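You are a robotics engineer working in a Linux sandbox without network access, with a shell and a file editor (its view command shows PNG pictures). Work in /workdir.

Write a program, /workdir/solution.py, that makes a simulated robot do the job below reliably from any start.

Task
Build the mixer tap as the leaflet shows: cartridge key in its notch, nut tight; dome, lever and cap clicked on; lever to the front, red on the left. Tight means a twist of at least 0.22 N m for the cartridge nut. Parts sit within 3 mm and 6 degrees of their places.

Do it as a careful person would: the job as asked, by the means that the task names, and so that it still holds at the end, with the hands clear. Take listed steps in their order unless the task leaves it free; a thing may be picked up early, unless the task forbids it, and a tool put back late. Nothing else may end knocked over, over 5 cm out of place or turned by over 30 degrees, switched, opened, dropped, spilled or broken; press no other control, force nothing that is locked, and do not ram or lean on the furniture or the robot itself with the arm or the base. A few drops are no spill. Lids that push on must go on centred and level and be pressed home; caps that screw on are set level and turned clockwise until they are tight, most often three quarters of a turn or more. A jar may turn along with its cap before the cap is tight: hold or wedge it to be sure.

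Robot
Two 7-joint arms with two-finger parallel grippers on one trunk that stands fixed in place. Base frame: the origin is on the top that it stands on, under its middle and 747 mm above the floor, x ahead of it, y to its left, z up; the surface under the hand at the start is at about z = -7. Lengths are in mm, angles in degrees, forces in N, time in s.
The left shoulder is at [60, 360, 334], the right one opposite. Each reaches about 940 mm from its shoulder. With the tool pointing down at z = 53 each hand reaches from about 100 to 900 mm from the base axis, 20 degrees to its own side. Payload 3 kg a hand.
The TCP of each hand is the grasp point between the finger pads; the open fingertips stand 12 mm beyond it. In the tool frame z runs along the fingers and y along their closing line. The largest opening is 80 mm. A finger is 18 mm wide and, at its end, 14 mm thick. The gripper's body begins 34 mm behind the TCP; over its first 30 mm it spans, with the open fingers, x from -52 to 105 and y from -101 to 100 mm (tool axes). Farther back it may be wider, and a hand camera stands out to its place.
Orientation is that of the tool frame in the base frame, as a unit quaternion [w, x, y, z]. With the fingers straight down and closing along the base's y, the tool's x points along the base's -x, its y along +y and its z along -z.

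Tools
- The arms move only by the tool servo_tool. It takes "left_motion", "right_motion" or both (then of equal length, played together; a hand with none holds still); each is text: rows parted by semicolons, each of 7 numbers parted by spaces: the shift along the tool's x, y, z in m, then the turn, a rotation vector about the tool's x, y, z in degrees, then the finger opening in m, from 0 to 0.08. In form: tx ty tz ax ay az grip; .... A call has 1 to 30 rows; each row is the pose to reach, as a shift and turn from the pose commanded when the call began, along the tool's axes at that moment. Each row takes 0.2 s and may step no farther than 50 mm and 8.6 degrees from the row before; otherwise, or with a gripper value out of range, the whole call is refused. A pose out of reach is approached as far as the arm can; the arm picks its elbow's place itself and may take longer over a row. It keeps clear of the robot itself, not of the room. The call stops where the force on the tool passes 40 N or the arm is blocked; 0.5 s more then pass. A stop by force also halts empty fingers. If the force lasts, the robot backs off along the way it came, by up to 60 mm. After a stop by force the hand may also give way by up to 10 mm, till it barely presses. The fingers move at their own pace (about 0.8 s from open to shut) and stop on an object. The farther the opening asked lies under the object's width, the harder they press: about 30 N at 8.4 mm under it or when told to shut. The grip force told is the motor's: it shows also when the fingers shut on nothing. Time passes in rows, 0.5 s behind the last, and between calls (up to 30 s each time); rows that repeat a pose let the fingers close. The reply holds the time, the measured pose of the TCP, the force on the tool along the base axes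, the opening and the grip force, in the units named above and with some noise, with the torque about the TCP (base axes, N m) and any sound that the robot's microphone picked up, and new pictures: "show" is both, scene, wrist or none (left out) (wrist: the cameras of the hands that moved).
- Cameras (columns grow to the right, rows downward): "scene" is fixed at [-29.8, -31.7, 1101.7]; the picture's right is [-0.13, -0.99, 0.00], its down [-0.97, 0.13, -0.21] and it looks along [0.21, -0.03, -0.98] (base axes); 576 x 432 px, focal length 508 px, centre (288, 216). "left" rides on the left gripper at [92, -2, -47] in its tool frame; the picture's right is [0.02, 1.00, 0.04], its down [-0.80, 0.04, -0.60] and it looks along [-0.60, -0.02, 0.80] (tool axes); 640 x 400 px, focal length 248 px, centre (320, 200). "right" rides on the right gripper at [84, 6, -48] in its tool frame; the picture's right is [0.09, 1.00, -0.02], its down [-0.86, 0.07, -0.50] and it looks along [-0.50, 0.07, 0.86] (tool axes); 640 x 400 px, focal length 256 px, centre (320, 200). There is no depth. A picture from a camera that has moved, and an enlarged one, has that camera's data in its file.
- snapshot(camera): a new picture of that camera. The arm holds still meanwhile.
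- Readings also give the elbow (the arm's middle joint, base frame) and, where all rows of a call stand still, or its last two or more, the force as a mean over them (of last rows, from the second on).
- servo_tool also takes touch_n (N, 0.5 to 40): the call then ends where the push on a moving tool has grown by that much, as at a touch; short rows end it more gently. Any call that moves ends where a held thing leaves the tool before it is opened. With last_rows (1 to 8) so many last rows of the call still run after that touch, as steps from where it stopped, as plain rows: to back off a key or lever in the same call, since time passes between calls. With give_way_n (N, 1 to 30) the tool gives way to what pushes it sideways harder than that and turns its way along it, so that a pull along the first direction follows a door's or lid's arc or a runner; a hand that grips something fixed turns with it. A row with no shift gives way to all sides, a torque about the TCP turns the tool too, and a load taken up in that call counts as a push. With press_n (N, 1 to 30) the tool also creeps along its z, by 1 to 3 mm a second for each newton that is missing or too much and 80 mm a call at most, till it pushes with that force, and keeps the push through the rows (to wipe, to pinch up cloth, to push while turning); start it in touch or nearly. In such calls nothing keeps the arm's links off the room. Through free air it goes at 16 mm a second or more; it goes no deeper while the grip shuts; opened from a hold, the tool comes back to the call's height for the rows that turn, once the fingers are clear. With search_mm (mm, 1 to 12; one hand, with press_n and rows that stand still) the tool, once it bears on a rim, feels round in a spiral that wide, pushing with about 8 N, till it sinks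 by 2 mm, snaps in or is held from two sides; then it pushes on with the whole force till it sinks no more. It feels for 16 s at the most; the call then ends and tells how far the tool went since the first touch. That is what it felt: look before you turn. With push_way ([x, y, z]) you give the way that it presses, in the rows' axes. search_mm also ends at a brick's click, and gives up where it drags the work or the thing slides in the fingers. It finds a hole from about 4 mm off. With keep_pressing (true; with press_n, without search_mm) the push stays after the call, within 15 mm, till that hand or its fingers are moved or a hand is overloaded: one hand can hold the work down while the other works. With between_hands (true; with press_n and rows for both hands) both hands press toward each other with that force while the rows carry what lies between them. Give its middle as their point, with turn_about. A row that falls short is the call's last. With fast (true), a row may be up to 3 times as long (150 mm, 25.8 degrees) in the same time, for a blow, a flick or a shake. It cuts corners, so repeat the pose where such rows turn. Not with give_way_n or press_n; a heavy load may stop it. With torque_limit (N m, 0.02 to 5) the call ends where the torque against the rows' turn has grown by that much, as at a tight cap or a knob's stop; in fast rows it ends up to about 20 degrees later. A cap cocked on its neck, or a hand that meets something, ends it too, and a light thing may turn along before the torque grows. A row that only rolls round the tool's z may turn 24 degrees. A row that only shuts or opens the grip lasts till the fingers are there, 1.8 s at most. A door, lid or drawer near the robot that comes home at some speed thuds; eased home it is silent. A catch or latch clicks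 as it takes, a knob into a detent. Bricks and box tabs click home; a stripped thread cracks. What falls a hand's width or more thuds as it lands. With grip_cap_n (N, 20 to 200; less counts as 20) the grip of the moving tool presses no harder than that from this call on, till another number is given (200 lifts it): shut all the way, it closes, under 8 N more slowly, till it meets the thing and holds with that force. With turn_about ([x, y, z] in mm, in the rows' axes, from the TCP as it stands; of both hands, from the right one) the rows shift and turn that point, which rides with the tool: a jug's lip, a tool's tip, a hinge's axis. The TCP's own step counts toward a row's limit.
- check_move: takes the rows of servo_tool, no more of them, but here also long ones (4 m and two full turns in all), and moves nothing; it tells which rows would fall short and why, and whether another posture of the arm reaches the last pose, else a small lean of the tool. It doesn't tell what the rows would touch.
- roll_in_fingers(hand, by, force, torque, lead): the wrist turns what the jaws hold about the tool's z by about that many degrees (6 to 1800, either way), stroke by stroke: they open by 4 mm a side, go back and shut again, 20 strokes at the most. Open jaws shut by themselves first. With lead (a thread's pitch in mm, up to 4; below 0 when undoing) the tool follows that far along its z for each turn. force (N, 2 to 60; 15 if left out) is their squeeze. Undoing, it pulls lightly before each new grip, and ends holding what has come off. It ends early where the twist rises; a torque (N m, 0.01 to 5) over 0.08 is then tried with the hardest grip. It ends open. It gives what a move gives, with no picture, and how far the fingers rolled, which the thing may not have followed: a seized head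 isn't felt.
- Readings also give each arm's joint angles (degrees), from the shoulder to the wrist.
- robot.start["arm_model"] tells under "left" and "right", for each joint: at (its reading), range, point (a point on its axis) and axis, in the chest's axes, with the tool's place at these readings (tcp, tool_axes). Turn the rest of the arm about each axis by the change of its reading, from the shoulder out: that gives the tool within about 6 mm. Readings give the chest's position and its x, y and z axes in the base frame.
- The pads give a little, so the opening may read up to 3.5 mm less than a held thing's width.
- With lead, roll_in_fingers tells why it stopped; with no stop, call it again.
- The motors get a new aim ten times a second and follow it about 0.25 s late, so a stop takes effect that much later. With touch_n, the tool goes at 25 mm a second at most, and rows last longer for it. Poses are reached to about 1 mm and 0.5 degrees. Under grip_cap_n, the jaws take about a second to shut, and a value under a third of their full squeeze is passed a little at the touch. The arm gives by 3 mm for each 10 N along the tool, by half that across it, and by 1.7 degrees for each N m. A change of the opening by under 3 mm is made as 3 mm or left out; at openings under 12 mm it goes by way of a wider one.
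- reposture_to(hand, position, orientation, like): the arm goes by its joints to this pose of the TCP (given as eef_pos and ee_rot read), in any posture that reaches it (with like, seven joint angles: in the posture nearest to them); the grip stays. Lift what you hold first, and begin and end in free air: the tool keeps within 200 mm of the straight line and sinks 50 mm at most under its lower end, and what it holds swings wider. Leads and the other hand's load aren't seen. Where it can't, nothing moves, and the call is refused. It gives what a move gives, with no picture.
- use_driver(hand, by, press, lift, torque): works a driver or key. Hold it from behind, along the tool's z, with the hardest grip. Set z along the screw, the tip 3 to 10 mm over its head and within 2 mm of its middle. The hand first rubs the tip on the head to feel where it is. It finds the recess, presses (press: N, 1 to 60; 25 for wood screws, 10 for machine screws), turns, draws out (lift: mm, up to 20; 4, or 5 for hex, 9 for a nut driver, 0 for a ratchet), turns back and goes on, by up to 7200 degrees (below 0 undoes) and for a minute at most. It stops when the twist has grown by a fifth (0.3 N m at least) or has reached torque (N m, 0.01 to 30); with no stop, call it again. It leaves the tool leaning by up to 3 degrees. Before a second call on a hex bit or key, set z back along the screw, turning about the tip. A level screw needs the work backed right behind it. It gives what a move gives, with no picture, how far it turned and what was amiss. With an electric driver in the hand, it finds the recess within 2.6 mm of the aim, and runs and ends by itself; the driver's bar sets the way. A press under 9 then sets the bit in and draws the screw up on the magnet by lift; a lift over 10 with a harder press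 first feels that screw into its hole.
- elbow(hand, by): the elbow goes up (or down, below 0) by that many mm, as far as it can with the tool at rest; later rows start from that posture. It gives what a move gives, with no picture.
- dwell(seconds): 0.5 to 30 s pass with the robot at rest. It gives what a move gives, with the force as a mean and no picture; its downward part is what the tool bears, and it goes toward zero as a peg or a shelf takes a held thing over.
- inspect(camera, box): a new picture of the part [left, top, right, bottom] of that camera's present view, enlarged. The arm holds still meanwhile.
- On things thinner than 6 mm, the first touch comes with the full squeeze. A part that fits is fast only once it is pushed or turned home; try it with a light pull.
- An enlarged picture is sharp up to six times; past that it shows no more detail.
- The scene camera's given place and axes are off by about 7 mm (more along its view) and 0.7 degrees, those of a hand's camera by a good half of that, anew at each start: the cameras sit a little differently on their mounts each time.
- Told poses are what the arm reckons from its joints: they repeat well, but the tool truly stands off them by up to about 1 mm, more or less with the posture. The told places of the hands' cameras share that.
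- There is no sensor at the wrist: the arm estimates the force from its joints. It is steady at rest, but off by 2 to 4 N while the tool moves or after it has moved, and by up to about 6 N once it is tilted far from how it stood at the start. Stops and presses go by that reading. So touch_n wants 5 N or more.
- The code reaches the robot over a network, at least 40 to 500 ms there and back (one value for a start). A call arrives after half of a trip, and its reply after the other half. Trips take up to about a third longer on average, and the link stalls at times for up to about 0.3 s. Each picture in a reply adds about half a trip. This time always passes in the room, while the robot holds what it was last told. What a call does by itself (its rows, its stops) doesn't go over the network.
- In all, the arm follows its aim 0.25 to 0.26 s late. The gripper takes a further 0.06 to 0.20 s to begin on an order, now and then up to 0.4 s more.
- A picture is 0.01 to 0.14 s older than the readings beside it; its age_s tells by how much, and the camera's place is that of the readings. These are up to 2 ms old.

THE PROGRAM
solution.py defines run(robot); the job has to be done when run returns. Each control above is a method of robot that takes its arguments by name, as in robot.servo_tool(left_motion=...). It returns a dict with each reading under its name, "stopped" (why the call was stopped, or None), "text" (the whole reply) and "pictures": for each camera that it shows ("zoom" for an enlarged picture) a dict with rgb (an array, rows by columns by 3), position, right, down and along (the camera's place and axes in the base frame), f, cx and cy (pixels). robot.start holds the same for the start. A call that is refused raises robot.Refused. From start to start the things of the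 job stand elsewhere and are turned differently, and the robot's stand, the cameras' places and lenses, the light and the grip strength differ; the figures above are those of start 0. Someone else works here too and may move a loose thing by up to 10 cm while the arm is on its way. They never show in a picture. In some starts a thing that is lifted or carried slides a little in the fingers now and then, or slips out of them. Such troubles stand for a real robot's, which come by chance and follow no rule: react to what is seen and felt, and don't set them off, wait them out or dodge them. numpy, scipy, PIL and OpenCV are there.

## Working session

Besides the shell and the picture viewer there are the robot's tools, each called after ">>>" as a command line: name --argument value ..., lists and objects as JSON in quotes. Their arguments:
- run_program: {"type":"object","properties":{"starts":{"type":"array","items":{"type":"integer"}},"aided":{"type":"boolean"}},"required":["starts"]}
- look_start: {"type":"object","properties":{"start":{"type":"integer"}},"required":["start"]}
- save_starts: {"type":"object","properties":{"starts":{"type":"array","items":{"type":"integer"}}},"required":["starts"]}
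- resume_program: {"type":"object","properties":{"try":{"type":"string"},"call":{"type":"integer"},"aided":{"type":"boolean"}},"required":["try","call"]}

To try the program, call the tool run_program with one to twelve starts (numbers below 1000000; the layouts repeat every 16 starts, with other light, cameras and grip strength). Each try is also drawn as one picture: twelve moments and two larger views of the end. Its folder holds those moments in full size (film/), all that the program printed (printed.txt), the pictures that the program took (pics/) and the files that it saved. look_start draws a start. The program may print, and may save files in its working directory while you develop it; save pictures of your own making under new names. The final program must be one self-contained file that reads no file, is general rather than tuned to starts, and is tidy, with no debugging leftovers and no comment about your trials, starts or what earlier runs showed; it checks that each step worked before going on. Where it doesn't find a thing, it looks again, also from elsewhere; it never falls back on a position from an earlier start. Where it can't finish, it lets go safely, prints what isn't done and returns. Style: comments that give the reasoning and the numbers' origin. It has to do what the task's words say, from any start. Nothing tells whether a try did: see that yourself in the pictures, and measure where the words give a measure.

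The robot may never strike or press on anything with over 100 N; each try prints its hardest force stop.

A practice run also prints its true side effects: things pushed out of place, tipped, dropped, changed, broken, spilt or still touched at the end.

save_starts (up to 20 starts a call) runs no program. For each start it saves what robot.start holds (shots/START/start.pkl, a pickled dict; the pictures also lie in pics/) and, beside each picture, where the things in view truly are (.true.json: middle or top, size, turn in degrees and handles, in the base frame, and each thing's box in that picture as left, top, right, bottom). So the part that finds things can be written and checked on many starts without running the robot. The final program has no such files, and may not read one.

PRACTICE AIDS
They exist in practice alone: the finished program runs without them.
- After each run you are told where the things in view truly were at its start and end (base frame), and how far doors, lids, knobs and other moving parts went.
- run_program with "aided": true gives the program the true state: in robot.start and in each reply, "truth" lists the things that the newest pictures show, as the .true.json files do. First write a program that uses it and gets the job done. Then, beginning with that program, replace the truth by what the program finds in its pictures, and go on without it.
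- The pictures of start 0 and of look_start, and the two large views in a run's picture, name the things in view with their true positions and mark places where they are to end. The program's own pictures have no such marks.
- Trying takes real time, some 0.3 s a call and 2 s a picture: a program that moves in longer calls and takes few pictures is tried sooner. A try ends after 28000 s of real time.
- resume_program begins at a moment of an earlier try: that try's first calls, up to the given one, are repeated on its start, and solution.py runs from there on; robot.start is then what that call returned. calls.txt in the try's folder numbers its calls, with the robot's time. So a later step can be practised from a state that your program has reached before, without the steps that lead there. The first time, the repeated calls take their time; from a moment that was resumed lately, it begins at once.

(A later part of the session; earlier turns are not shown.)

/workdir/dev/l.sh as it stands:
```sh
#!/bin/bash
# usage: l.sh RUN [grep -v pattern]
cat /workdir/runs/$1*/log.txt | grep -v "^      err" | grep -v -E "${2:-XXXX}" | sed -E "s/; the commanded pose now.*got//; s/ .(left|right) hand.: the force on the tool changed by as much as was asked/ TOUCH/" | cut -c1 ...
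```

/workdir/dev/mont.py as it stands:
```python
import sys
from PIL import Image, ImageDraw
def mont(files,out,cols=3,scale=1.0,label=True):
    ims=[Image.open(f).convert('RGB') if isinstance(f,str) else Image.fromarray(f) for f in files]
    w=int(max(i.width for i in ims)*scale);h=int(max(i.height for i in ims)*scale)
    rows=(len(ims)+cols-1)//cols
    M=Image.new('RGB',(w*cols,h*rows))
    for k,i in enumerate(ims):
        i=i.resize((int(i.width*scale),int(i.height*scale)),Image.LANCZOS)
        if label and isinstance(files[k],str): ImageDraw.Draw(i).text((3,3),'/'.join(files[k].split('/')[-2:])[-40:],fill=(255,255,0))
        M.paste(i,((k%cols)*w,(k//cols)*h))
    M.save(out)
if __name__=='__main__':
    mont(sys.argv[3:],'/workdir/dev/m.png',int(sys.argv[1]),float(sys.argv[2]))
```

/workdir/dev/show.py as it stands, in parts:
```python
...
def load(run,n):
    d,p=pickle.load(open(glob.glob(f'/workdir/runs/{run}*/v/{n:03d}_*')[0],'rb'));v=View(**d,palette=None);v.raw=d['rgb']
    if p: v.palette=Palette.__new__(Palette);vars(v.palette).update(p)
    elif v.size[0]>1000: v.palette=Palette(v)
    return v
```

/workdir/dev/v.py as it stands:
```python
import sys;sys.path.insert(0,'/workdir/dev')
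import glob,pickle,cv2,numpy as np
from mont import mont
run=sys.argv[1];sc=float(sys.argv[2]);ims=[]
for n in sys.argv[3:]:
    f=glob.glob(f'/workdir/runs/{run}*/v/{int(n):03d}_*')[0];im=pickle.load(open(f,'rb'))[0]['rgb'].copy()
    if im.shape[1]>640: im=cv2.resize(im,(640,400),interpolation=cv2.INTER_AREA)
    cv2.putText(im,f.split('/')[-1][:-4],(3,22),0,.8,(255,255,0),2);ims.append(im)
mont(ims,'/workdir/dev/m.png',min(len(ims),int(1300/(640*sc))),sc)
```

>>> run_program --starts '[0,2,3,4,5,6,7]'

```text
start 0: the program ran to its end; ended at 207 s after 103 calls; force stops 0; side effects: none; picture: runs/029_start0/film.png
truly, at the start (base frame, mm): glide ring middle [143.0, 162.0, 14.0], turned 75.0 degrees; swivel spout middle [254.0, -89.0, 15.0], turned 94.0 degrees; glide ring middle [133.0, 87.0, 14.0], turned 57.0 degrees; mixer cartridge middle [397.0, -410.0, 23.0], turned 81.0 degrees; heat stop ring middle [122.0, 15.0, 15.0], turned 27.0 degrees; cartridge nut middle [88.0, -243.0, 1.0], turned 18.0 degrees; dome cover middle [400.0, -118.0, 6.0], turned -6.0 degrees; mixer lever middle [229.0, -579.0, 9.0], turned -13.0 degrees; red and blue index cap middle [223.0, -201.0, -1.0], turned 89.0 degrees; leaflet middle [543.0, -262.0, 125.0], turned -90.0 degrees; tap grease carton middle [610.0, 271.0, 12.0], turned -104.0 degrees; pipe clips carton middle [583.0, -650.0, 26.0], turned -92.0 degrees
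truly, at the end (base frame, mm): glide ring middle [286.0, -181.0, 82.0], turned -128.0 degrees; swivel spout middle [254.0, -89.0, 15.0], turned 94.0 degrees; glide ring middle [197.0, 38.0, 4.0], turned 89.0 degrees; mixer cartridge middle [397.0, -410.0, 23.0], turned 81.0 degrees; heat stop ring middle [191.0, -24.0, 5.0], turned -159.0 degrees; cartridge nut middle [88.0, -243.0, 1.0], turned 18.0 degrees; dome cover middle [400.0, -118.0, 6.0], turned -6.0 degrees; mixer lever middle [229.0, -579.0, 9.0], turned -13.0 degrees; red and blue index cap middle [223.0, -201.0, -1.0], turned 89.0 degrees
Trying again: the right hand was stopped: out of reach
Trying again: the right hand was stopped: out of reach
Trying again: the right hand was stopped: out of reach
Trying again: the right hand was stopped: out of reach
Trying again: the right hand was stopped: out of reach
Trying again: the right hand was stopped: out of reach
Giving up: the right hand was stopped: out of reach
Not done: lower glide ring, spout, upper glide ring, cartridge, cartridge nut, heat stop ring, dome, lever, red and blue cap

start 2: the program ran to its end; ended at 636 s after 318 calls; force stops 0; side effects: tap board was pushed out of place; picture: runs/029_start2/film.png
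truly, at the start (base frame, mm): glide ring middle [144.0, 197.0, 12.0], turned 117.0 degrees; swivel spout middle [380.0, 102.0, 14.0], turned 28.0 degrees; glide ring middle [168.0, 128.0, 12.0], turned 119.0 degrees; mixer cartridge middle [198.0, -442.0, 22.0], turned 63.0 degrees; heat stop ring middle [190.0, 58.0, 13.0], turned 44.0 degrees; cartridge nut middle [269.0, -197.0, 0.0], turned -160.0 degrees; dome cover middle [443.0, -161.0, 5.0], turned 159.0 degrees; mixer lever middle [387.0, -352.0, 8.0], turned 52.0 degrees; red and blue index cap middle [278.0, -61.0, -2.0], turned 20.0 degrees; leaflet middle [624.0, 17.0, 124.0], turned -83.0 degrees; tap grease carton middle [661.0, 508.0, 11.0], turned -129.0 degrees
truly, at the end (base frame, mm): glide ring middle [282.0, 259.0, -6.0], turned -160.0 degrees; swivel spout middle [283.0, -47.0, 68.0], turned -94.0 degrees; glide ring middle [335.0, -50.0, 34.0], turned 88.0 degrees; mixer cartridge middle [198.0, -442.0, 22.0], turned 63.0 degrees; heat stop ring middle [257.0, 215.0, -5.0], turned 116.0 degrees; cartridge nut middle [269.0, -197.0, 0.0], turned -160.0 degrees; dome cover middle [443.0, -161.0, 5.0], turned 159.0 degrees; mixer lever middle [387.0, -352.0, 8.0], turned 52.0 degrees; red and blue index cap middle [278.0, -61.0, -2.0], turned 20.0 degrees
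Trying again: the lower glide ring does not sit on the tap as it should
Trying again: the spout is not where it was seen
Trying again: no hand gets at the spout
Trying again: the spout does not go home
Trying again: the spout does not go home
Trying again: the spout does not go home
Trying again: the spout does not go home
Giving up: the spout does not go home
Not done: spout, upper glide ring, cartridge, cartridge nut, heat stop ring, dome, lever, red and blue cap

start 3: the program ran to its end; ended at 190 s after 93 calls; force stops 0; side effects: none; picture: runs/029_start3/film.png
truly, at the start (base frame, mm): glide ring middle [110.0, 145.0, 18.0], turned -100.0 degrees; swivel spout middle [100.0, -92.0, 21.0], turned 95.0 degrees; glide ring middle [120.0, 79.0, 18.0], turned 116.0 degrees; mixer cartridge middle [460.0, -168.0, 30.0], turned -54.0 degrees; heat stop ring middle [129.0, 15.0, 19.0], turned -119.0 degrees; cartridge nut middle [443.0, -284.0, 7.0], turned 60.0 degrees; dome cover middle [108.0, -209.0, 12.0], turned -155.0 degrees; mixer lever middle [299.0, -371.0, 15.0], turned -78.0 degrees; red and blue index cap middle [386.0, -356.0, 5.0], turned -128.0 degrees; leaflet middle [608.0, -85.0, 131.0], turned -81.0 degrees; pipe clips carton middle [677.0, -570.0, 35.0], turned -108.0 degrees
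truly, at the end (base frame, mm): glide ring middle [336.0, -150.0, 39.0], turned -167.0 degrees; swivel spout middle [100.0, -92.0, 21.0], turned 95.0 degrees; glide ring middle [120.0, 79.0, 18.0], turned 116.0 degrees; mixer cartridge middle [460.0, -168.0, 30.0], turned -54.0 degrees; heat stop ring middle [129.0, 15.0, 19.0], turned -119.0 degrees; cartridge nut middle [443.0, -284.0, 7.0], turned 60.0 degrees; dome cover middle [108.0, -209.0, 12.0], turned -155.0 degrees; mixer lever middle [299.0, -371.0, 15.0], turned -78.0 degrees; red and blue index cap middle [386.0, -356.0, 5.0], turned -128.0 degrees; tap parts board middle [164.0, 85.0, 13.0], turned -82.0 degrees
Trying again: the left hand was stopped: out of reach
Trying again: the left hand was stopped: out of reach
Trying again: the left hand was stopped: out of reach
Trying again: the left hand was stopped: out of reach
Trying again: the left hand was stopped: out of reach
Trying again: the left hand was stopped: out of reach
Giving up: the left hand was stopped: out of reach
Not done: spout, upper glide ring, cartridge, cartridge nut, heat stop ring, dome, lever, red and blue cap

start 4: the program ran to its end; ended at 620 s after 272 calls; force stops 0; side effects: none; picture: runs/029_start4/film.png
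truly, at the start (base frame, mm): glide ring middle [254.0, 324.0, 19.0], turned 95.0 degrees; swivel spout middle [189.0, 147.0, 22.0], turned 10.0 degrees; glide ring middle [264.0, 256.0, 19.0], turned 96.0 degrees; mixer cartridge middle [208.0, -196.0, 30.0], turned 70.0 degrees; heat stop ring middle [275.0, 192.0, 20.0], turned 99.0 degrees; cartridge nut middle [273.0, -11.0, 8.0], turned -143.0 degrees; dome cover middle [382.0, -224.0, 13.0], turned -60.0 degrees; mixer lever middle [323.0, -89.0, 16.0], turned -7.0 degrees; red and blue index cap middle [250.0, 54.0, 6.0], turned -109.0 degrees; leaflet middle [636.0, 32.0, 132.0], turned -68.0 degrees; tap parts board middle [312.0, 265.0, 15.0], turned -81.0 degrees; tap grease carton middle [571.0, 615.0, 20.0], turned -129.0 degrees
truly, at the end (base frame, mm): glide ring middle [361.0, 57.0, 44.0], turned 73.0 degrees; swivel spout middle [189.0, 147.0, 22.0], turned 10.0 degrees; glide ring middle [361.0, 56.0, 38.0], turned 62.0 degrees; mixer cartridge middle [208.0, -196.0, 30.0], turned 70.0 degrees; heat stop ring middle [275.0, 192.0, 20.0], turned 99.0 degrees; cartridge nut middle [273.0, -11.0, 8.0], turned -143.0 degrees; dome cover middle [382.0, -224.0, 13.0], turned -60.0 degrees; mixer lever middle [323.0, -89.0, 16.0], turned -7.0 degrees; red and blue index cap middle [250.0, 54.0, 6.0], turned -109.0 degrees
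Trying again: the lower glide ring does not sit on the tap as it should
Trying again: no steady way to take the lower glide ring
Trying again: the spout is not where it was seen
Trying again: the spout is not in sight
Trying again: the spout is not in sight
Trying again: the spout is not where it was seen
Trying again: the spout is not in sight
Trying again: the spout is not where it was seen
Giving up: the spout is not where it was seen
Not done: spout, upper glide ring, cartridge, cartridge nut, heat stop ring, dome, lever, red and blue cap

start 5: the program ran to its end; ended at 1254 s after 581 calls; force stops 0; side effects: none; picture: runs/029_start5/film.png
truly, at the start (base frame, mm): glide ring middle [249.0, 262.0, 13.0], turned 73.0 degrees; swivel spout middle [369.0, 202.0, 21.0], turned 127.0 degrees; glide ring middle [242.0, 192.0, 13.0], turned 82.0 degrees; mixer cartridge middle [524.0, -239.0, 25.0], turned 79.0 degrees; heat stop ring middle [237.0, 117.0, 14.0], turned 86.0 degrees; cartridge nut middle [216.0, -193.0, 2.0], turned 78.0 degrees; dome cover middle [257.0, -375.0, 7.0], turned 96.0 degrees; mixer lever middle [441.0, -6.0, 10.0], turned -81.0 degrees; red and blue index cap middle [482.0, -129.0, -1.0], turned 64.0 degrees; leaflet middle [617.0, 25.0, 126.0], turned -83.0 degrees; tap grease carton middle [595.0, 450.0, 13.0], turned -90.0 degrees; tap parts board middle [284.0, 186.0, 9.0], turned -94.0 degrees; pipe clips carton middle [731.0, -581.0, 28.0], turned -38.0 degrees
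truly, at the end (base frame, mm): glide ring middle [366.0, -103.0, 33.0], turned 34.0 degrees; swivel spout middle [314.0, -106.0, 65.0], turned -86.0 degrees; glide ring middle [366.0, -102.0, 75.0], turned 44.0 degrees; mixer cartridge middle [368.0, -102.0, 89.0], turned -80.0 degrees; heat stop ring middle [367.0, -103.0, 100.0], turned 69.0 degrees; dome cover middle [366.0, -103.0, 92.0], turned 115.0 degrees; mixer lever middle [291.0, -541.0, 7.0], turned 25.0 degrees; red and blue index cap middle [482.0, -129.0, -1.0], turned 64.0 degrees
Trying again: the cartridge nut does not sit well in the fingers
Trying again: the dome does not sit on the tap as it should
Trying again: the dome does not sit on the tap as it should
Trying again: the dome does not sit on the tap as it should
Trying again: the dome does not sit on the tap as it should
Trying again: the dome does not sit on the tap as it should
Trying again: the lever does not sit well in the fingers
Trying again: the lever does not sit on the tap as it should
Trying again: no hand gets at the lever
Trying again: the lever is not where it was seen
Trying again: no hand gets at the lever
Trying again: the lever is not where it was seen
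Giving up: the lever is not where it was seen
Not done: lever, red and blue cap

start 6: the program ran to its end; ended at 1101 s after 519 calls; force stops 3, the hardest at 159 N; side effects: none; picture: runs/029_start6/film.png
truly, at the start (base frame, mm): glide ring middle [348.0, 361.0, 20.0], turned 101.0 degrees; swivel spout middle [239.0, 124.0, 20.0], turned 86.0 degrees; glide ring middle [351.0, 294.0, 20.0], turned 92.0 degrees; mixer cartridge middle [197.0, 40.0, 28.0], turned -177.0 degrees; heat stop ring middle [352.0, 228.0, 21.0], turned 40.0 degrees; cartridge nut middle [236.0, 4.0, 6.0], turned -56.0 degrees; dome cover middle [146.0, -37.0, 11.0], turned 85.0 degrees; mixer lever middle [285.0, -236.0, 14.0], turned 18.0 degrees; red and blue index cap middle [268.0, -334.0, 4.0], turned -133.0 degrees; leaflet middle [549.0, -107.0, 130.0], turned -101.0 degrees; tap parts board middle [393.0, 295.0, 15.0], turned -89.0 degrees; tap grease carton middle [735.0, 533.0, 19.0], turned -158.0 degrees
truly, at the end (base frame, mm): glide ring middle [337.0, 16.0, 71.0], turned 33.0 degrees; swivel spout middle [304.0, 55.0, 61.0], turned -140.0 degrees; glide ring middle [282.0, -47.0, 17.0], turned -148.0 degrees; mixer cartridge middle [338.0, 16.0, 91.0], turned -96.0 degrees; heat stop ring middle [337.0, 16.0, 100.0], turned 26.0 degrees; dome cover middle [336.0, 16.0, 93.0], turned 66.0 degrees; mixer lever middle [76.0, 8.0, 14.0], turned 67.0 degrees; red and blue index cap middle [268.0, -334.0, 4.0], turned -133.0 degrees
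Trying again: the cartridge nut does not sit on the tap as it should
Trying again: the cartridge nut does not sit on the tap as it should
Trying again: the dome does not sit on the tap as it should
Trying again: the lever does not sit on the tap as it should
Trying again: the right hand was stopped: stopped in row 13 (right hand): the force on the tool passed its limit at 75 N (the readings are from after the stop); the commanded pose is now the measured one
Trying again: the lever is not where it was seen
Trying again: no hand gets at the lever
Trying again: the lever is not where it was seen
Trying again: the lever is not where it was seen
Giving up: no hand gets at the lever
Not done: lever, red and blue cap

start 7: the program ran to its end; ended at 698 s after 309 calls; force stops 3, the hardest at 46 N; side effects: none; picture: runs/029_start7/film.png
truly, at the start (base frame, mm): glide ring middle [257.0, 355.0, 16.0], turned -76.0 degrees; swivel spout middle [442.0, 228.0, 18.0], turned -23.0 degrees; glide ring middle [273.0, 283.0, 16.0], turned -84.0 degrees; mixer cartridge middle [116.0, 13.0, 26.0], turned -77.0 degrees; heat stop ring middle [292.0, 216.0, 17.0], turned -76.0 degrees; cartridge nut middle [428.0, -11.0, 3.0], turned 63.0 degrees; dome cover middle [369.0, -434.0, 8.0], turned -116.0 degrees; mixer lever middle [187.0, -68.0, 11.0], turned 165.0 degrees; red and blue index cap middle [222.0, -253.0, 1.0], turned -120.0 degrees; leaflet middle [622.0, -27.0, 127.0], turned -89.0 degrees; tap parts board middle [320.0, 296.0, 11.0], turned -76.0 degrees
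truly, at the end (base frame, mm): glide ring middle [338.0, 27.0, 76.0], turned -99.0 degrees; swivel spout middle [285.0, 30.0, 67.0], turned -94.0 degrees; glide ring middle [339.0, 26.0, 35.0], turned -102.0 degrees; mixer cartridge middle [340.0, 27.0, 91.0], turned -90.0 degrees; heat stop ring middle [338.0, 26.0, 101.0], turned -94.0 degrees; cartridge nut middle [339.0, 26.0, 89.0], turned -120.0 degrees; dome cover middle [339.0, 26.0, 94.0], turned -45.0 degrees; mixer lever middle [306.0, 27.0, 126.0], turned -91.0 degrees; red and blue index cap middle [339.0, 27.0, 137.0], turned -94.0 degrees
The tap is built.
```

```bash
cd /workdir && W=230 dev/l.sh 029_start0 "   view|FIND" | awk '/^TAP/,0' | grep -v "every row" | head -60
```

```text
TAP 0.941 [ 282.91 -181.93   83.34  283.2  -181.67   83.34  283.36 -181.7    83.34] [283.2 -181.7 83.4|y0.8 l0.0] back 0.5 0.8
 #34 s l 17  [475.4,-3.0,186.8] w80.2 F[-1,0,0] T[0.01,-0.06,0.14] q[54,12,-13,126,4,42,41] 
 #35 s l 17  [560.1,260.1,245.3] w80.2 F[0,0,-1] T[-0.07,-0.08,0.02] q[37,0,-25,132,0,48,32] 
 #36 s l 17  [504.8,509.4,305.5] w80.2 F[0,-1,-1] T[0.06,-0.19,0.03] q[26,-16,-42,136,-13,57,31] 
 #37 s l 17  [200.2,734.0,400.4] w80.2 F[0,0,0] T[0.02,-0.01,0.01] q[-10,-45,-46,135,-32,81,29] 
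 #38 s r 18  [390.8,-451.0,272.3] w79.8 F[-1,0,0] T[-0.01,-0.09,0.07] q[7,-35,-23,159,-16,55,-59] 
 #39 s r 18  [283.2,-182.2,128.9] w79.8 F[-1,-1,0] T[0.07,-0.22,0.08] q[79,-26,-55,174,-46,31,-115] 
 #41 s r 17  [283.5,-182.1,128.5] w79.8 F[0,0,0] T[0.0,-0.13,0.14] q[79,-26,-55,174,-46,30,-16] 
 #43 s r 17  [283.7,-182.1,128.4] w79.8 F[-1,-1,1] T[-0.06,-0.15,0.13] q[79,-26,-55,174,-46,30,85] 
TAP 0.941 [ 282.71 -181.69   83.62  282.68 -181.76   83.62  282.72 -181.89   83.62] [282.7 -181.8 83.6|y0.6 l0.0] back 0.5 0.85
STATE 0 call 44
 #45 check_move r 9   right hand would fall short: row 3, 4, 5 (row 3: joint 1, 7 at its end (1 is at the shoulder); short by 19.0 mm and 1.0 degrees; another posture of the arm reaches the last pose)
 #46 check_move r 9   right hand would fall short: row 3, 4, 5, 6 (row 3: joint 1 at its end (1 is at the shoulder); short by 89.0 mm and 27.0 degrees; another posture of the arm reaches the last pose)
 #47 check_move r 9   right hand would fall short: row 3, 4, 5, 6 (row 3: joint 1 at its end (1 is at the shoulder); short by 103.0 mm and 9.0 degrees; another posture of the arm reaches the last pose)
 #48 check_move r 9   right hand would fall short: row 3 (row 3: the arm would meet the other arm; short by 29.0 mm and 3.0 degrees; another posture of the arm reaches the last pose)
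 #49 check_move r 9   right hand would fall short: row 3 (row 3: the arm would meet the other arm; short by 9.0 mm and 1.0 degrees; another posture of the arm reaches the last pose)
 #50 check_move r 9   right hand would fall short: row 3, 4, 5, 6 (row 3: joint 1 at its end (1 is at the shoulder); short by 126.0 mm and 18.0 degrees; another posture of the arm reaches the last pose)
 #51 check_move r 12   right hand would fall short: row 4 (row 4: the arm would meet the robot's body; short by 61.0 mm and 0.0 degrees; another posture of the arm reaches the last pose)
 #52 check_move r 9   right hand would fall short: row 3, 4, 5, 6 (row 3: joint 1 at its end (1 is at the shoulder); short by 132.0 mm and 24.0 degrees; another posture of the arm reaches the last pose)
 #53 check_move r 11   right hand would fall short: row 5, 6, 7 (row 5: joint 1 at its end (1 is at the shoulder); short by 10.0 mm and 5.0 degrees; another posture of the arm reaches the last pose)
 #54 check_move r 11   right hand would fall short: row 5, 6, 7 (row 5: joint 1 at its end (1 is at the shoulder); short by 21.0 mm and 12.0 degrees; another posture of the arm reaches the last pose)
 #55 check_move r 10   right hand would fall short: row 3, 4, 5, 6, 7, 8 (row 3: joint 1 at its end (1 is at the shoulder); short by 50.0 mm and 22.0 degrees; another posture of the arm reaches the last pose)
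 #56 check_move r 11   right hand would fall short: row 5, 6, 7, 8 (row 5: joint 1 at its end (1 is at the shoulder); short by 33.0 mm and 22.0 degrees; another posture of the arm reaches the last pose)
 #57 check_move r 11   right hand would fall short: row 4, 5, 6, 7, 8, 9 (row 4: joint 1 at its end (1 is at the shoulder); short by 72.0 mm and 35.0 degrees; another posture of the arm reaches the last pose)
 #59 s r 20  [143.6,165.4,75.2] w79.8 F[0,-1,1] T[0.11,0.1,0.13] q[116,27,-30,134,15,18,45] 
LOCATE ring v15 [143.4 165.2 9.9|y0.0 l0.0] -> [143.5 161.7 16.8|y-0.0 l0.5] 0.9
PLAN right 26 [143.5 161.7 22.4|y30.0 l20.4] rel [0.0 0.0 5.7|y30.0 l20.0] 166
 #62 s r 3  [143.7,165.2,75.4] w57.0 F[0,0,1] T[0.09,0.09,0.11] q[116,27,-30,134,15,18,45] 
 #63 s r 8 {'touch_n': 8} [143.3,162.1,36.9] w57.0 F[0,0,1] T[-0.01,-0.06,0.08] q[112,32,-30,136,-24,5,82] 
 #64 s r 5 {'touch_n': 8} [143.7,161.5,22.5] w57.0 F[-1,0,0] T[0.05,-0.22,0.2] q[110,35,-28,134,-28,4,85] 
 #65 s r 3  [143.7,161.4,22.6] w48.6 F[-1,0,0] T[0.07,-0.26,0.18] q[110,35,-28,135,-28,4,85] 
HOLD ring v16 [-3.3 -0.5  2.1] [-0.2  0.1  0.3] 0.7 w 48.6
 #67 s r 6  [143.1,160.9,43.2] w48.6 F[-1,-1,-3] T[0.31,0.02,-0.01] q[111,31,-29,136,-28,6,85] 
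 #68 s r 19  [266.1,-7.9,82.8] w47.1 F[-1,0,0] T[-0.04,-0.19,0.05] q[-22,33,58,154,-63,8,-19] 
 #69 s r 18  [286.6,-181.2,113.5] w47.1 F[0,1,0] T[-0.11,-0.06,0.0] q[-69,55,89,159,-56,66,-120] 
HOLD ring v17 [ 6.5 -0.2 -0.6] [ -1.3 -12.4   0.9] 0.82 w 47.1
 #71 s r 2 {'touch_n': 8} [280.3,-183.1,113.6] w47.1 F[-1,0,0] T[0.16,-0.11,0.11] q[-83,32,104,169,-49,39,-128] 
HOLD ring v18 [ 0.1 -0.  -0.1] [-0.1  0.1  0.1] 0.82 w 47.1
 #73 s r 3 {'touch_n': 8} [280.0,-183.0,103.9] w47.1 F[1,1,0] T[-0.16,0.11,0.18] q[-81,28,101,170,-48,34,-129] 
 #74 s r 6 {'touch_n': 10} [280.7,-182.7,94.0] w47.1 F[-1,0,5] T[0.05,0.04,0.17] q[-78,23,99,170,-43,29,-132] 
 #75 s r 1  [280.7,-182.8,94.0] w47.1 F[-1,-1,0] T[0.04,0.01,0.14] q[-78,23,99,170,-43,29,-132] 
LOWER ring True [0.6 0.  1.7] []
 #76 s r 19 {'touch_n': 18} [280.5,-182.2,89.8] w47.1 F[0,0,0] T[0.0,-0.01,0.08] q[-76,22,97,170,-43,28,-132] stopped in row 5 TOUCH
JIGGLE ring 0.8 H -0.8 [0.42 0.63]
 #77 s r 25  [279.9,-182.5,88.9] w46.7 F[0,3,3] T[0.21,-0.05,-0.06] q[-75,22,97,170,-44,28,-131] 
 #78 s r 16 {'touch_n': 18} [280.7,-182.4,85.8] w46.7 F[1,1,0] T[-0.1,-0.09,-0.09] q[-74,20,96,170,-42,26,-133] stopped in row 5 TOUCH
JIGGLE ring 1.4 H -5.0 [0.62 0.43]
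 #79 s r 25  [280.6,-182.4,85.5] w46.7 F[-4,0,10] T[0.07,-0.08,-0.07] q[-74,19,96,170,-40,25,-134] 
 #80 s r 14 {'touch_n': 18} [280.8,-182.4,85.5] w46.7 F[0,6,-1] T[-0.12,-0.03,0.08] q[-74,19,96,170,-40,25,-134] stopped in row 3 TOUCH
 #81 s r 1  [280.9,-182.7,87.3] w46.7 F[3,4,-2] T[-0.15,-0.13,0.05] q[-75,20,97,170,-41,26,-133] 
JIGGLE ring 2.0 H -3.4 [0.82 0.13]
 #82 s r 25  [280.4,-182.4,85.4] w46.7 F[0,5,2] T[-0.06,-0.02,0.09] q[-74,19,96,170,-41,25,-133] 
 #83 s r 13 {'touch_n': 18} [280.3,-182.3,85.2] w46.7 F[0,0,4] T[-0.07,0.02,0.08] q[-74,19,96,170,-41,25,-133] stopped in row 3 TOUCH
 #84 s r 1  [280.4,-182.8,87.5] w46.7 F[1,2,0] T[-0.12,-0.11,0.05] q[-75,20,97,170,-41,26,-133] 
LOWER ring False [ 0.3  0.  30.5] []
 #85 s r 3  [279.6,-182.8,87.2] w57.8 F[-1,1,0] T[-0.05,-0.01,0.05] q[-75,20,97,170,-41,26,-132] 
 #86 s r 3  [279.6,-182.9,117.8] w57.8 F[0,0,0] T[0.12,0.09,-0.06] q[-87,30,109,170,-44,37,-130] 
 #87 s r 14  [280.2,-183.0,117.5] w79.8 F[-1,0,-1] T[0.08,-0.13,0.05] q[-94,28,112,174,-48,28,-77] right hand out of reach, approached as far as the arm can: row 10 (row 10: the arm would meet the robot's body; short by 0.0 mm and
TROUBLE the right hand was stopped: out of reach
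 #88 s r 3  [280.2,-183.0,117.6] w79.8 F[-1,0,-1] T[0.09,-0.12,0.03] q[-94,28,112,174,-48,28,-77] 
```

View /workdir/runs/029_start0/film.png

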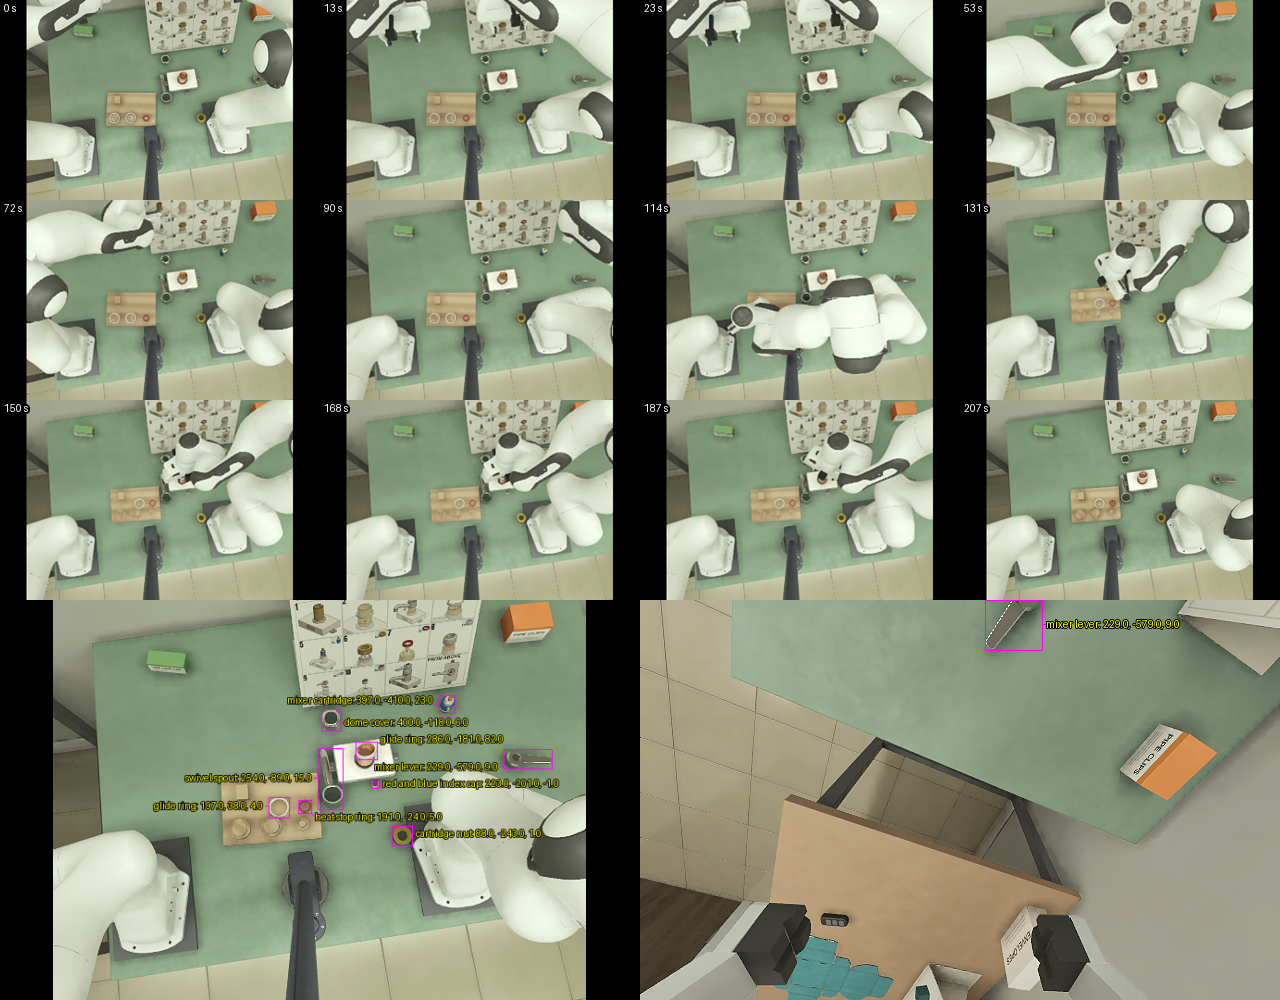

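```bash
cd /workdir && ls runs/029_start0 runs/029_start0/film | head -40; sed -n 60,72p runs/029_start0/calls.txt | cut -c1-250; python3 dev/v.py 029_start0 0.66 15 16 17 18; python3 - <<'E'
import pickle
s=pickle.load(open('/workdir/shots/0/start.pkl','rb'))
import numpy as np
np.set_printoptions(suppress=True,precision=2,linewidth=200)
for k,v in s['arm_model']['right'].items(): print(k,np.array(v).tolist())
E
```

```text
runs/029_start0:
calls.txt
film
film.png
log.txt
pics
printed.txt
solution.py
state_0.pkl
v

runs/029_start0/film:
00_0s.png
01_13s.png
02_23s.png
03_53s.png
04_72s.png
05_90s.png
06_114s.png
07_131s.png
08_150s.png
09_168s.png
10_187s.png
11_207s.png
60 114.1 s inspect
61 114.8 s check_move
62 116.4 s servo_tool
63 119.6 s servo_tool
64 121.5 s servo_tool
65 123.6 s servo_tool
66 123.8 s inspect
67 126.1 s servo_tool
68 130.8 s servo_tool
69 135.2 s servo_tool
70 135.4 s inspect
71 137.5 s servo_tool
72 137.8 s inspect
at [-3.41, -3.74, -0.22, 132.11, -0.08, 51.57, -3.64]
range [[-164.0, 164.0], [-99.0, 99.0], [-164.0, 164.0], [6.0, 174.0], [-164.0, 164.0], [-33.0, 179.0], [-209.0, 119.0]]
point [[60.0, -360.0, 0.0], [60.0, -360.0, 0.0], [39.4, -358.8, 315.4], [121.6, -364.0, 320.7], [473.1, -386.3, 147.0], [473.1, -386.3, 147.0], [561.1, -391.9, 40.1]]
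axis [[0.0, 0.0, 1.0], [0.0595, 0.9982, 0.0], [-0.0651, 0.0039, 0.9979], [0.0634, 0.998, 0.0003], [0.7824, -0.0495, -0.6208], [0.0625, 0.998, -0.0009], [0.0009, -0.001, -1.0]]
slides [False, False, False, False, False, False, False]
tcp [561.2, -392.0, -59.9]
tool_axes [[-1.0, -0.001, -0.0009], [-0.001, 1.0, -0.001], [0.0009, -0.001, -1.0]]
```

View /workdir/dev/m.png

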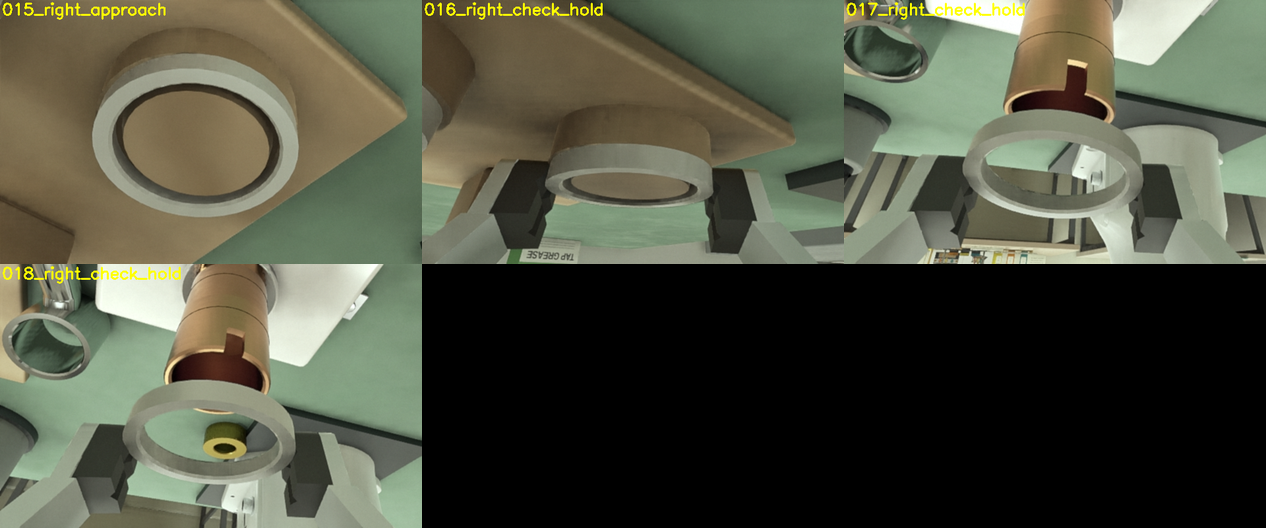

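```bash
cd /workdir && W=200 dev/l.sh 029_start2 "   view|FIND|check_move" | awk '/^STATE 0/,0' | head -32
```

```text
STATE 0 call 43
 #45 s r 15  [169.4,128.1,77.6] w80.0 F[1,-1,0] T[0.03,0.19,0.04] q[53,21,22,136,-19,25,31] 
LOCATE ring v15 [169.2 128.2 13.9|y-0.0 l0.0] -> [168.7 127.6 15.1|y-0.0 l0.1] 0.97
PLAN right 0 [168.7 127.6 18.9|y60.0 l0.1] rel [0.0 0.0 3.9|y60.0 l0.0] -28
 #48 s r 3  [169.3,127.9,77.8] w57.9 F[1,-1,0] T[0.03,0.22,0.06] q[53,21,22,136,-19,25,31] 
 #49 s r 9 {'touch_n': 8} [169.2,127.9,33.0] w57.9 F[0,0,1] T[-0.05,0.17,-0.03] q[57,28,17,134,-24,20,35] 
 #50 s r 5 {'touch_n': 8} [168.4,127.7,18.9] w57.9 F[1,-2,1] T[0.26,0.18,0.11] q[58,30,16,134,-25,19,36] 
 #51 s r 3  [168.4,127.5,19.0] w49.0 F[0,-1,0] T[0.06,-0.05,0.03] q[58,30,16,134,-25,18,35] 
HOLD ring v16 [-2.9  0.3  2.2] [-0.  -0.4 -0. ] 0.85 w 49.0
 #53 s r 6  [167.8,126.9,38.6] w49.0 F[0,-1,-2] T[0.23,0.1,-0.06] q[56,27,18,135,-23,20,34] 
 #54 s r 17  [332.1,-51.5,113.7] w48.0 F[0,0,0] T[-0.04,0.08,0.16] q[31,4,17,154,-2,23,18] 
HOLD ring v17 [-6.4 -0.2  1.7] [-0.9 20.6  0.9] 0.79 w 48.0
 #56 s r 3 {'touch_n': 8} [325.8,-55.2,113.5] w48.0 F[0,0,1] T[-0.06,0.19,0.01] q[39,5,-2,155,-84,2,88] 
HOLD ring v18 [-1.1  0.1  0.7] [-0.1 -0.2  0.1] 0.76 w 48.0
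 #58 s r 3 {'touch_n': 8} [325.4,-55.9,103.4] w48.0 F[0,0,1] T[0.08,0.15,0.1] q[40,7,-2,153,-92,2,96] 
 #59 s r 6 {'touch_n': 10} [326.0,-55.9,93.6] w48.0 F[1,-2,6] T[0.21,-0.1,0.11] q[45,10,-8,151,-101,1,106] 
 #60 s r 1  [325.8,-55.8,93.8] w48.0 F[2,-2,3] T[0.21,-0.01,0.15] q[45,10,-8,151,-100,1,104] 
JIGGLE ring 0.8 H 3.9 [0.22 0.03]
 #61 s r 25  [326.2,-56.1,92.2] w48.0 F[4,-3,5] T[0.19,0.14,0.0] q[45,10,-7,150,-102,1,107] 
 #62 s r 1 {'touch_n': 10} [326.1,-56.1,92.4] w48.0 F[4,-2,3] T[0.15,0.15,0.01] q[45,10,-7,150,-101,1,106] 
LOWER ring True [ 0.5 -0.3  0.4] []
 #63 s r 15 {'touch_n': 18} [326.5,-56.0,89.0] w47.7 F[0,-2,1] T[0.24,0.05,0.1] q[44,11,-7,150,-105,1,110] stopped in row 7 TOUCH
JIGGLE ring 0.8 H -1.1 [ 0.92 -0.17]
 #64 s r 25  [326.5,-56.0,88.8] w47.7 F[2,-4,9] T[0.2,-0.04,-0.01] q[44,11,-6,149,-105,1,110] 
 #65 s r 12 {'touch_n': 18} [326.4,-55.7,87.1] w47.7 F[0,-2,2] T[0.13,0.11,0.03] q[44,11,-6,149,-105,1,110] stopped in row 5 TOUCH
JIGGLE ring 1.4 H -3.1 [0.82 0.13]
 #66 s r 25  [326.0,-55.9,86.6] w48.0 F[0,-4,8] T[0.11,0.02,0.02] q[36,11,2,150,-104,3,108] 
 #67 s r 10 {'touch_n': 18} [325.9,-56.0,86.6] w48.0 F[0,-2,1] T[0.07,0.05,0.09] q[36,11,2,150,-106,4,111] stopped in row 4 TOUCH
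 #68 s r 1  [326.0,-55.4,88.8] w48.0 F[0,-2,-1] T[0.12,0.0,-0.03] q[36,11,2,150,-101,3,105] 
JIGGLE ring 2.0 H -1.4 [0.42 0.43]
 #69 s r 25  [326.5,-55.5,87.2] w48.0 F[1,-2,1] T[-0.04,0.09,0.03] q[36,11,2,150,-98,2,103] 
 #70 s r 12 {'touch_n': 18} [326.6,-55.7,86.7] w48.0 F[0,-2,3] T[-0.12,0.09,0.04] q[35,11,2,150,-102,2,107] stopped in row 5 TOUCH
```

```bash
cd /workdir && for s in 3 4 5 6 7; do echo "== $s"; W=150 dev/l.sh 029_start$s "^ #|   view|FIND|LOWER.*True|STATE" | grep -E "HOLD|TROUBLE" | head -30 | cut -c1-110; done
```

```text
== 3
HOLD ring v16 [ 1.5  0.1 -0.6] [-0.1 -0.1 -0. ] 0.89 w 50.2
HOLD ring v17 [ 0.1 -0.  -0.1] [-0.1  0.2  0. ] 0.83 w 50.2
TROUBLE the left hand was stopped: out of reach
TROUBLE the left hand was stopped: out of reach
TROUBLE the left hand was stopped: out of reach
TROUBLE the left hand was stopped: out of reach
TROUBLE the left hand was stopped: out of reach
TROUBLE the left hand was stopped: out of reach
TROUBLE the left hand was stopped: out of reach
== 4
HOLD ring v16 [-3.3 -0.2  2.2] [0.  0.1 0. ] 0.85 w 47.5
HOLD ring v17 [-0.1 -0.   0.1] [-0.   0.1  0. ] 0.68 w 47.5
TROUBLE the lower glide ring does not sit on the tap as it should
TROUBLE no steady way to take the lower glide ring
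HOLD ring v27 [-0.2  0.1 -0.3] [ 0.  -0.2  0. ] 0.88 w 47.9
HOLD ring v28 [ 0.1 -0.  -0. ] [0.  0.3 0. ] 0.81 w 47.9
HOLD ring v29 [ 0.1 -0.  -0.2] [-0.5 -0.4 -0. ] 0.8 w 47.9
TROUBLE the spout is not where it was seen
TROUBLE the spout is not in sight
TROUBLE the spout is not in sight
TROUBLE the spout is not where it was seen
TROUBLE the spout is not in sight
TROUBLE the spout is not where it was seen
TROUBLE the spout is not where it was seen
== 5
HOLD ring v16 [ 0.8 -0.4  0.2] [ 0.   0.2 -0. ] 0.79 w 49.6
HOLD ring v17 [ 0.1  0.1 -0.1] [ 0.1  0.2 -0. ] 0.72 w 49.6
HOLD spout v20 [-0.2  0.2  0.9] [-0.  -0.4 -0. ] 0.9 w 50.8
HOLD spout v21 [ 0. -0.  0.] [-0.  0. -0.] 0.84 w 50.8
HOLD ring v24 [0.7 0.2 0.2] [-0.1 -0.1 -0. ] 0.81 w 49.6
HOLD ring v25 [ 0.  0. -0.] [0.1 0.  0. ] 0.74 w 49.6
HOLD cartridge v28 [0.6 0.1 0.7] [ 0.1 -0.1  0. ] 0.8 w 21.2
HOLD cartridge v29 [-0.7 -0.1  0.6] [-0.1  0.7  0. ] 0.83 w 21.2
HOLD nut v32 [-5.6 -1.3  3.8] [ 0.2 -2.4  0. ] 0.33 w 45.6
TROUBLE the cartridge nut does not sit well in the fingers
HOLD nut v36 [ 0.6 -1.9  0.5] [ 0. -0. -0.] 0.78 w 45.6
HOLD nut v37 [-0.  -0.1  0.1] [-0. -0.  0.] 0.78 w 45.6
HOLD stop v41 [0.3 0.2 0.5] [ 0.1 -0.6  0. ] 0.81 w 31.2
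HOLD stop v42 [ 0.3  0.  -0.2] [ 0.   0.2 -0. ] 0.84 w 31.2
HOLD dome v46 [ 0.8 -0.   0.1] [ 0.1  0.4 -0.1] 0.84 w 51.0
HOLD dome v47 [-0.1  0.   0. ] [-0.1 -0.   0.2] 0.85 w 51.0
TROUBLE the dome does not sit on the tap as it should
HOLD dome v52 [ 0.5 -0.1  0.3] [-0.   0.5 -0. ] 0.67 w 51.4
HOLD dome v53 [-0.1  0.  -0.1] [-0.1 -0.4 -0. ] 0.77 w 51.2
TROUBLE the dome does not sit on the tap as it should
HOLD dome v56 [ 0.4 -0.3 -0.1] [-0.   0.4 -0. ] 0.62 w 51.2
HOLD dome v57 [-0.1 -0.  -0. ] [-0.  -0.3  0. ] 0.78 w 51.2
TROUBLE the dome does not sit on the tap as it should
HOLD dome v60 [-0.1 -0.5  0.7] [ 0.7  4.6 -0.1] 0.71 w 51.2
HOLD dome v61 [-0. -0. -0.] [ 0.1 -0.4 -0. ] 0.85 w 51.2
TROUBLE the dome does not sit on the tap as it should
HOLD dome v65 [ 0.5 -0.2  0.3] [-0.3  0.3 -0. ] 0.62 w 51.0
HOLD dome v66 [ 0.  -0.  -0.1] [-0.2 -0.3 -0. ] 0.8 w 51.0
TROUBLE the dome does not sit on the tap as it should
HOLD dome v69 [ 0.4 -0.   0. ] [0.1 0.2 0. ] 0.7 w 51.6
== 6
HOLD ring v16 [-3.4 -0.3  2.1] [ 0.  -0.4  0. ] 0.83 w 48.1
HOLD ring v17 [-0. -0.  0.] [-0.1  0.1 -0. ] 0.82 w 48.1
HOLD spout v22 [-1.9  0.2 -1.2] [ 0.5 -0.5 -2.8] 0.92 w 49.0
HOLD spout v23 [ 0.1 -0.1 -0. ] [-0.1  0.1  0.1] 0.87 w 49.0
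HOLD ring v26 [-3.2  0.1  2.1] [-0.2 -0.4  0. ] 0.89 w 47.6
HOLD ring v27 [ 0.5 -0.1 -0.3] [-0.   0.3 -0. ] 0.78 w 47.6
HOLD cartridge v32 [ 0.6  0.7 -2. ] [-0.2 -0.4 -0.2] 0.76 w 20.9
HOLD cartridge v33 [-0.3  0.   0.2] [0.1 0.3 0.3] 0.81 w 20.9
HOLD nut v36 [-2.9  1.8  1.6] [-0.1 -0.1 -0. ] 0.82 w 43.8
HOLD nut v37 [-0.2  0.1  0.2] [-0.  -0.1 -0. ] 0.72 w 43.8
TROUBLE the cartridge nut does not sit on the tap as it should
HOLD nut v40 [-3.1 -0.   1.8] [ 0.  -0.6  0. ] 0.63 w 43.5
HOLD nut v41 [-0.  0.  0.] [-0.1 -0.1 -0. ] 0.73 w 43.5
TROUBLE the cartridge nut does not sit on the tap as it should
HOLD nut v44 [-2.8  0.2  1.7] [ 0.1 -0.7  0. ] 0.61 w 43.5
HOLD nut v45 [ 0.  0. -0.] [ 0. -0.  0.] 0.74 w 43.5
HOLD stop v49 [-2.8  0.5  1.7] [-0. -0. -0.] 0.84 w 30.2
HOLD stop v50 [ 0.3 -0.  -0.2] [0.  0.1 0. ] 0.82 w 30.2
HOLD dome v53 [-2.8  0.1  1.2] [-0.1  0.7  0. ] 0.93 w 49.3
HOLD dome v54 [-0.1  0.   0.1] [ 0.1 -0.2 -0. ] 0.83 w 49.3
TROUBLE the dome does not sit on the tap as it should
HOLD dome v57 [-2.9 -0.2  2. ] [0. 1. 0.] 0.67 w 49.0
HOLD dome v58 [ 0. -0.  0.] [-0.  -0.5  0. ] 0.82 w 49.0
HOLD lever v61 [-0.7  1.8 -0.9] [-0.2  0.3  0.6] 0.74 w 43.2
HOLD lever v62 [ 0.3  0.1 -0.1] [-0.1  0.2  0.4] 0.82 w 43.2
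TROUBLE the lever does not sit on the tap as it should
TROUBLE the right hand was stopped: stopped in row 13 (right hand): the force on the tool passed its limit at 
TROUBLE the lever is not where it was seen
TROUBLE no hand gets at the lever
TROUBLE the lever is not where it was seen
== 7
HOLD ring v16 [ 0.8 -0.2 -0.2] [ 0.  -0.1  0. ] 0.77 w 49.6
HOLD ring v17 [ 0.1  0.  -0.1] [ 0.   0.2 -0. ] 0.77 w 49.6
HOLD spout v20 [-0.5 -0.3  0.9] [ 0.2 -0.6  0.5] 0.96 w 51.0
HOLD spout v21 [ 0.1 -0.  -0. ] [-0.   0.   0.3] 0.88 w 51.0
HOLD ring v24 [ 1.8  0.6 -0.7] [-0.  -0.5  0.1] 0.82 w 49.6
HOLD ring v25 [ 0.4  0.1 -0.3] [ 0.   0.3 -0.1] 0.78 w 49.6
HOLD cartridge v28 [ 0.1 -0.1  0.7] [ 0.1  0.3 -0. ] 0.69 w 21.6
HOLD cartridge v29 [-0.1 -0.   0. ] [-0.1 -0.1  0.1] 0.75 w 21.6
HOLD nut v33 [ 1.   0.9 -0.2] [ 0.1 -0.1  0. ] 0.76 w 45.8
HOLD nut v34 [-0.2 -0.   0.1] [-0. -0. -0.] 0.77 w 45.8
HOLD stop v38 [ 0.9 -0.  -0.1] [-0.2 -0.4 -0. ] 0.84 w 31.2
HOLD stop v39 [ 0.4  0.  -0.2] [-0.   0.4  0. ] 0.74 w 31.2
HOLD dome v42 [ 1.1  0.4 -0.3] [ 0.2  0.2 -0. ] 0.87 w 51.2
HOLD dome v43 [ 0.  0. -0.] [ 0.  -0.4 -0. ] 0.79 w 51.2
HOLD lever v46 [ 1.  -0.8  0.5] [0.3 1.1 1.7] 0.71 w 44.8
HOLD lever v47 [-0.1 -0.1  0.8] [-0.  -3.2 -2.2] 0.75 w 44.8
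HOLD lever v48 [ 0.1  0.  -0.1] [-0.   0.  -0.8] 0.74 w 44.8
HOLD cap v51 [0.4 0.8 1.5] [-0.   0.2 -0.3] 0.85 w 16.2
HOLD cap v52 [-0.1 -0.  -0.1] [-0.1  0.7 -0.3] 0.84 w 16.2
```

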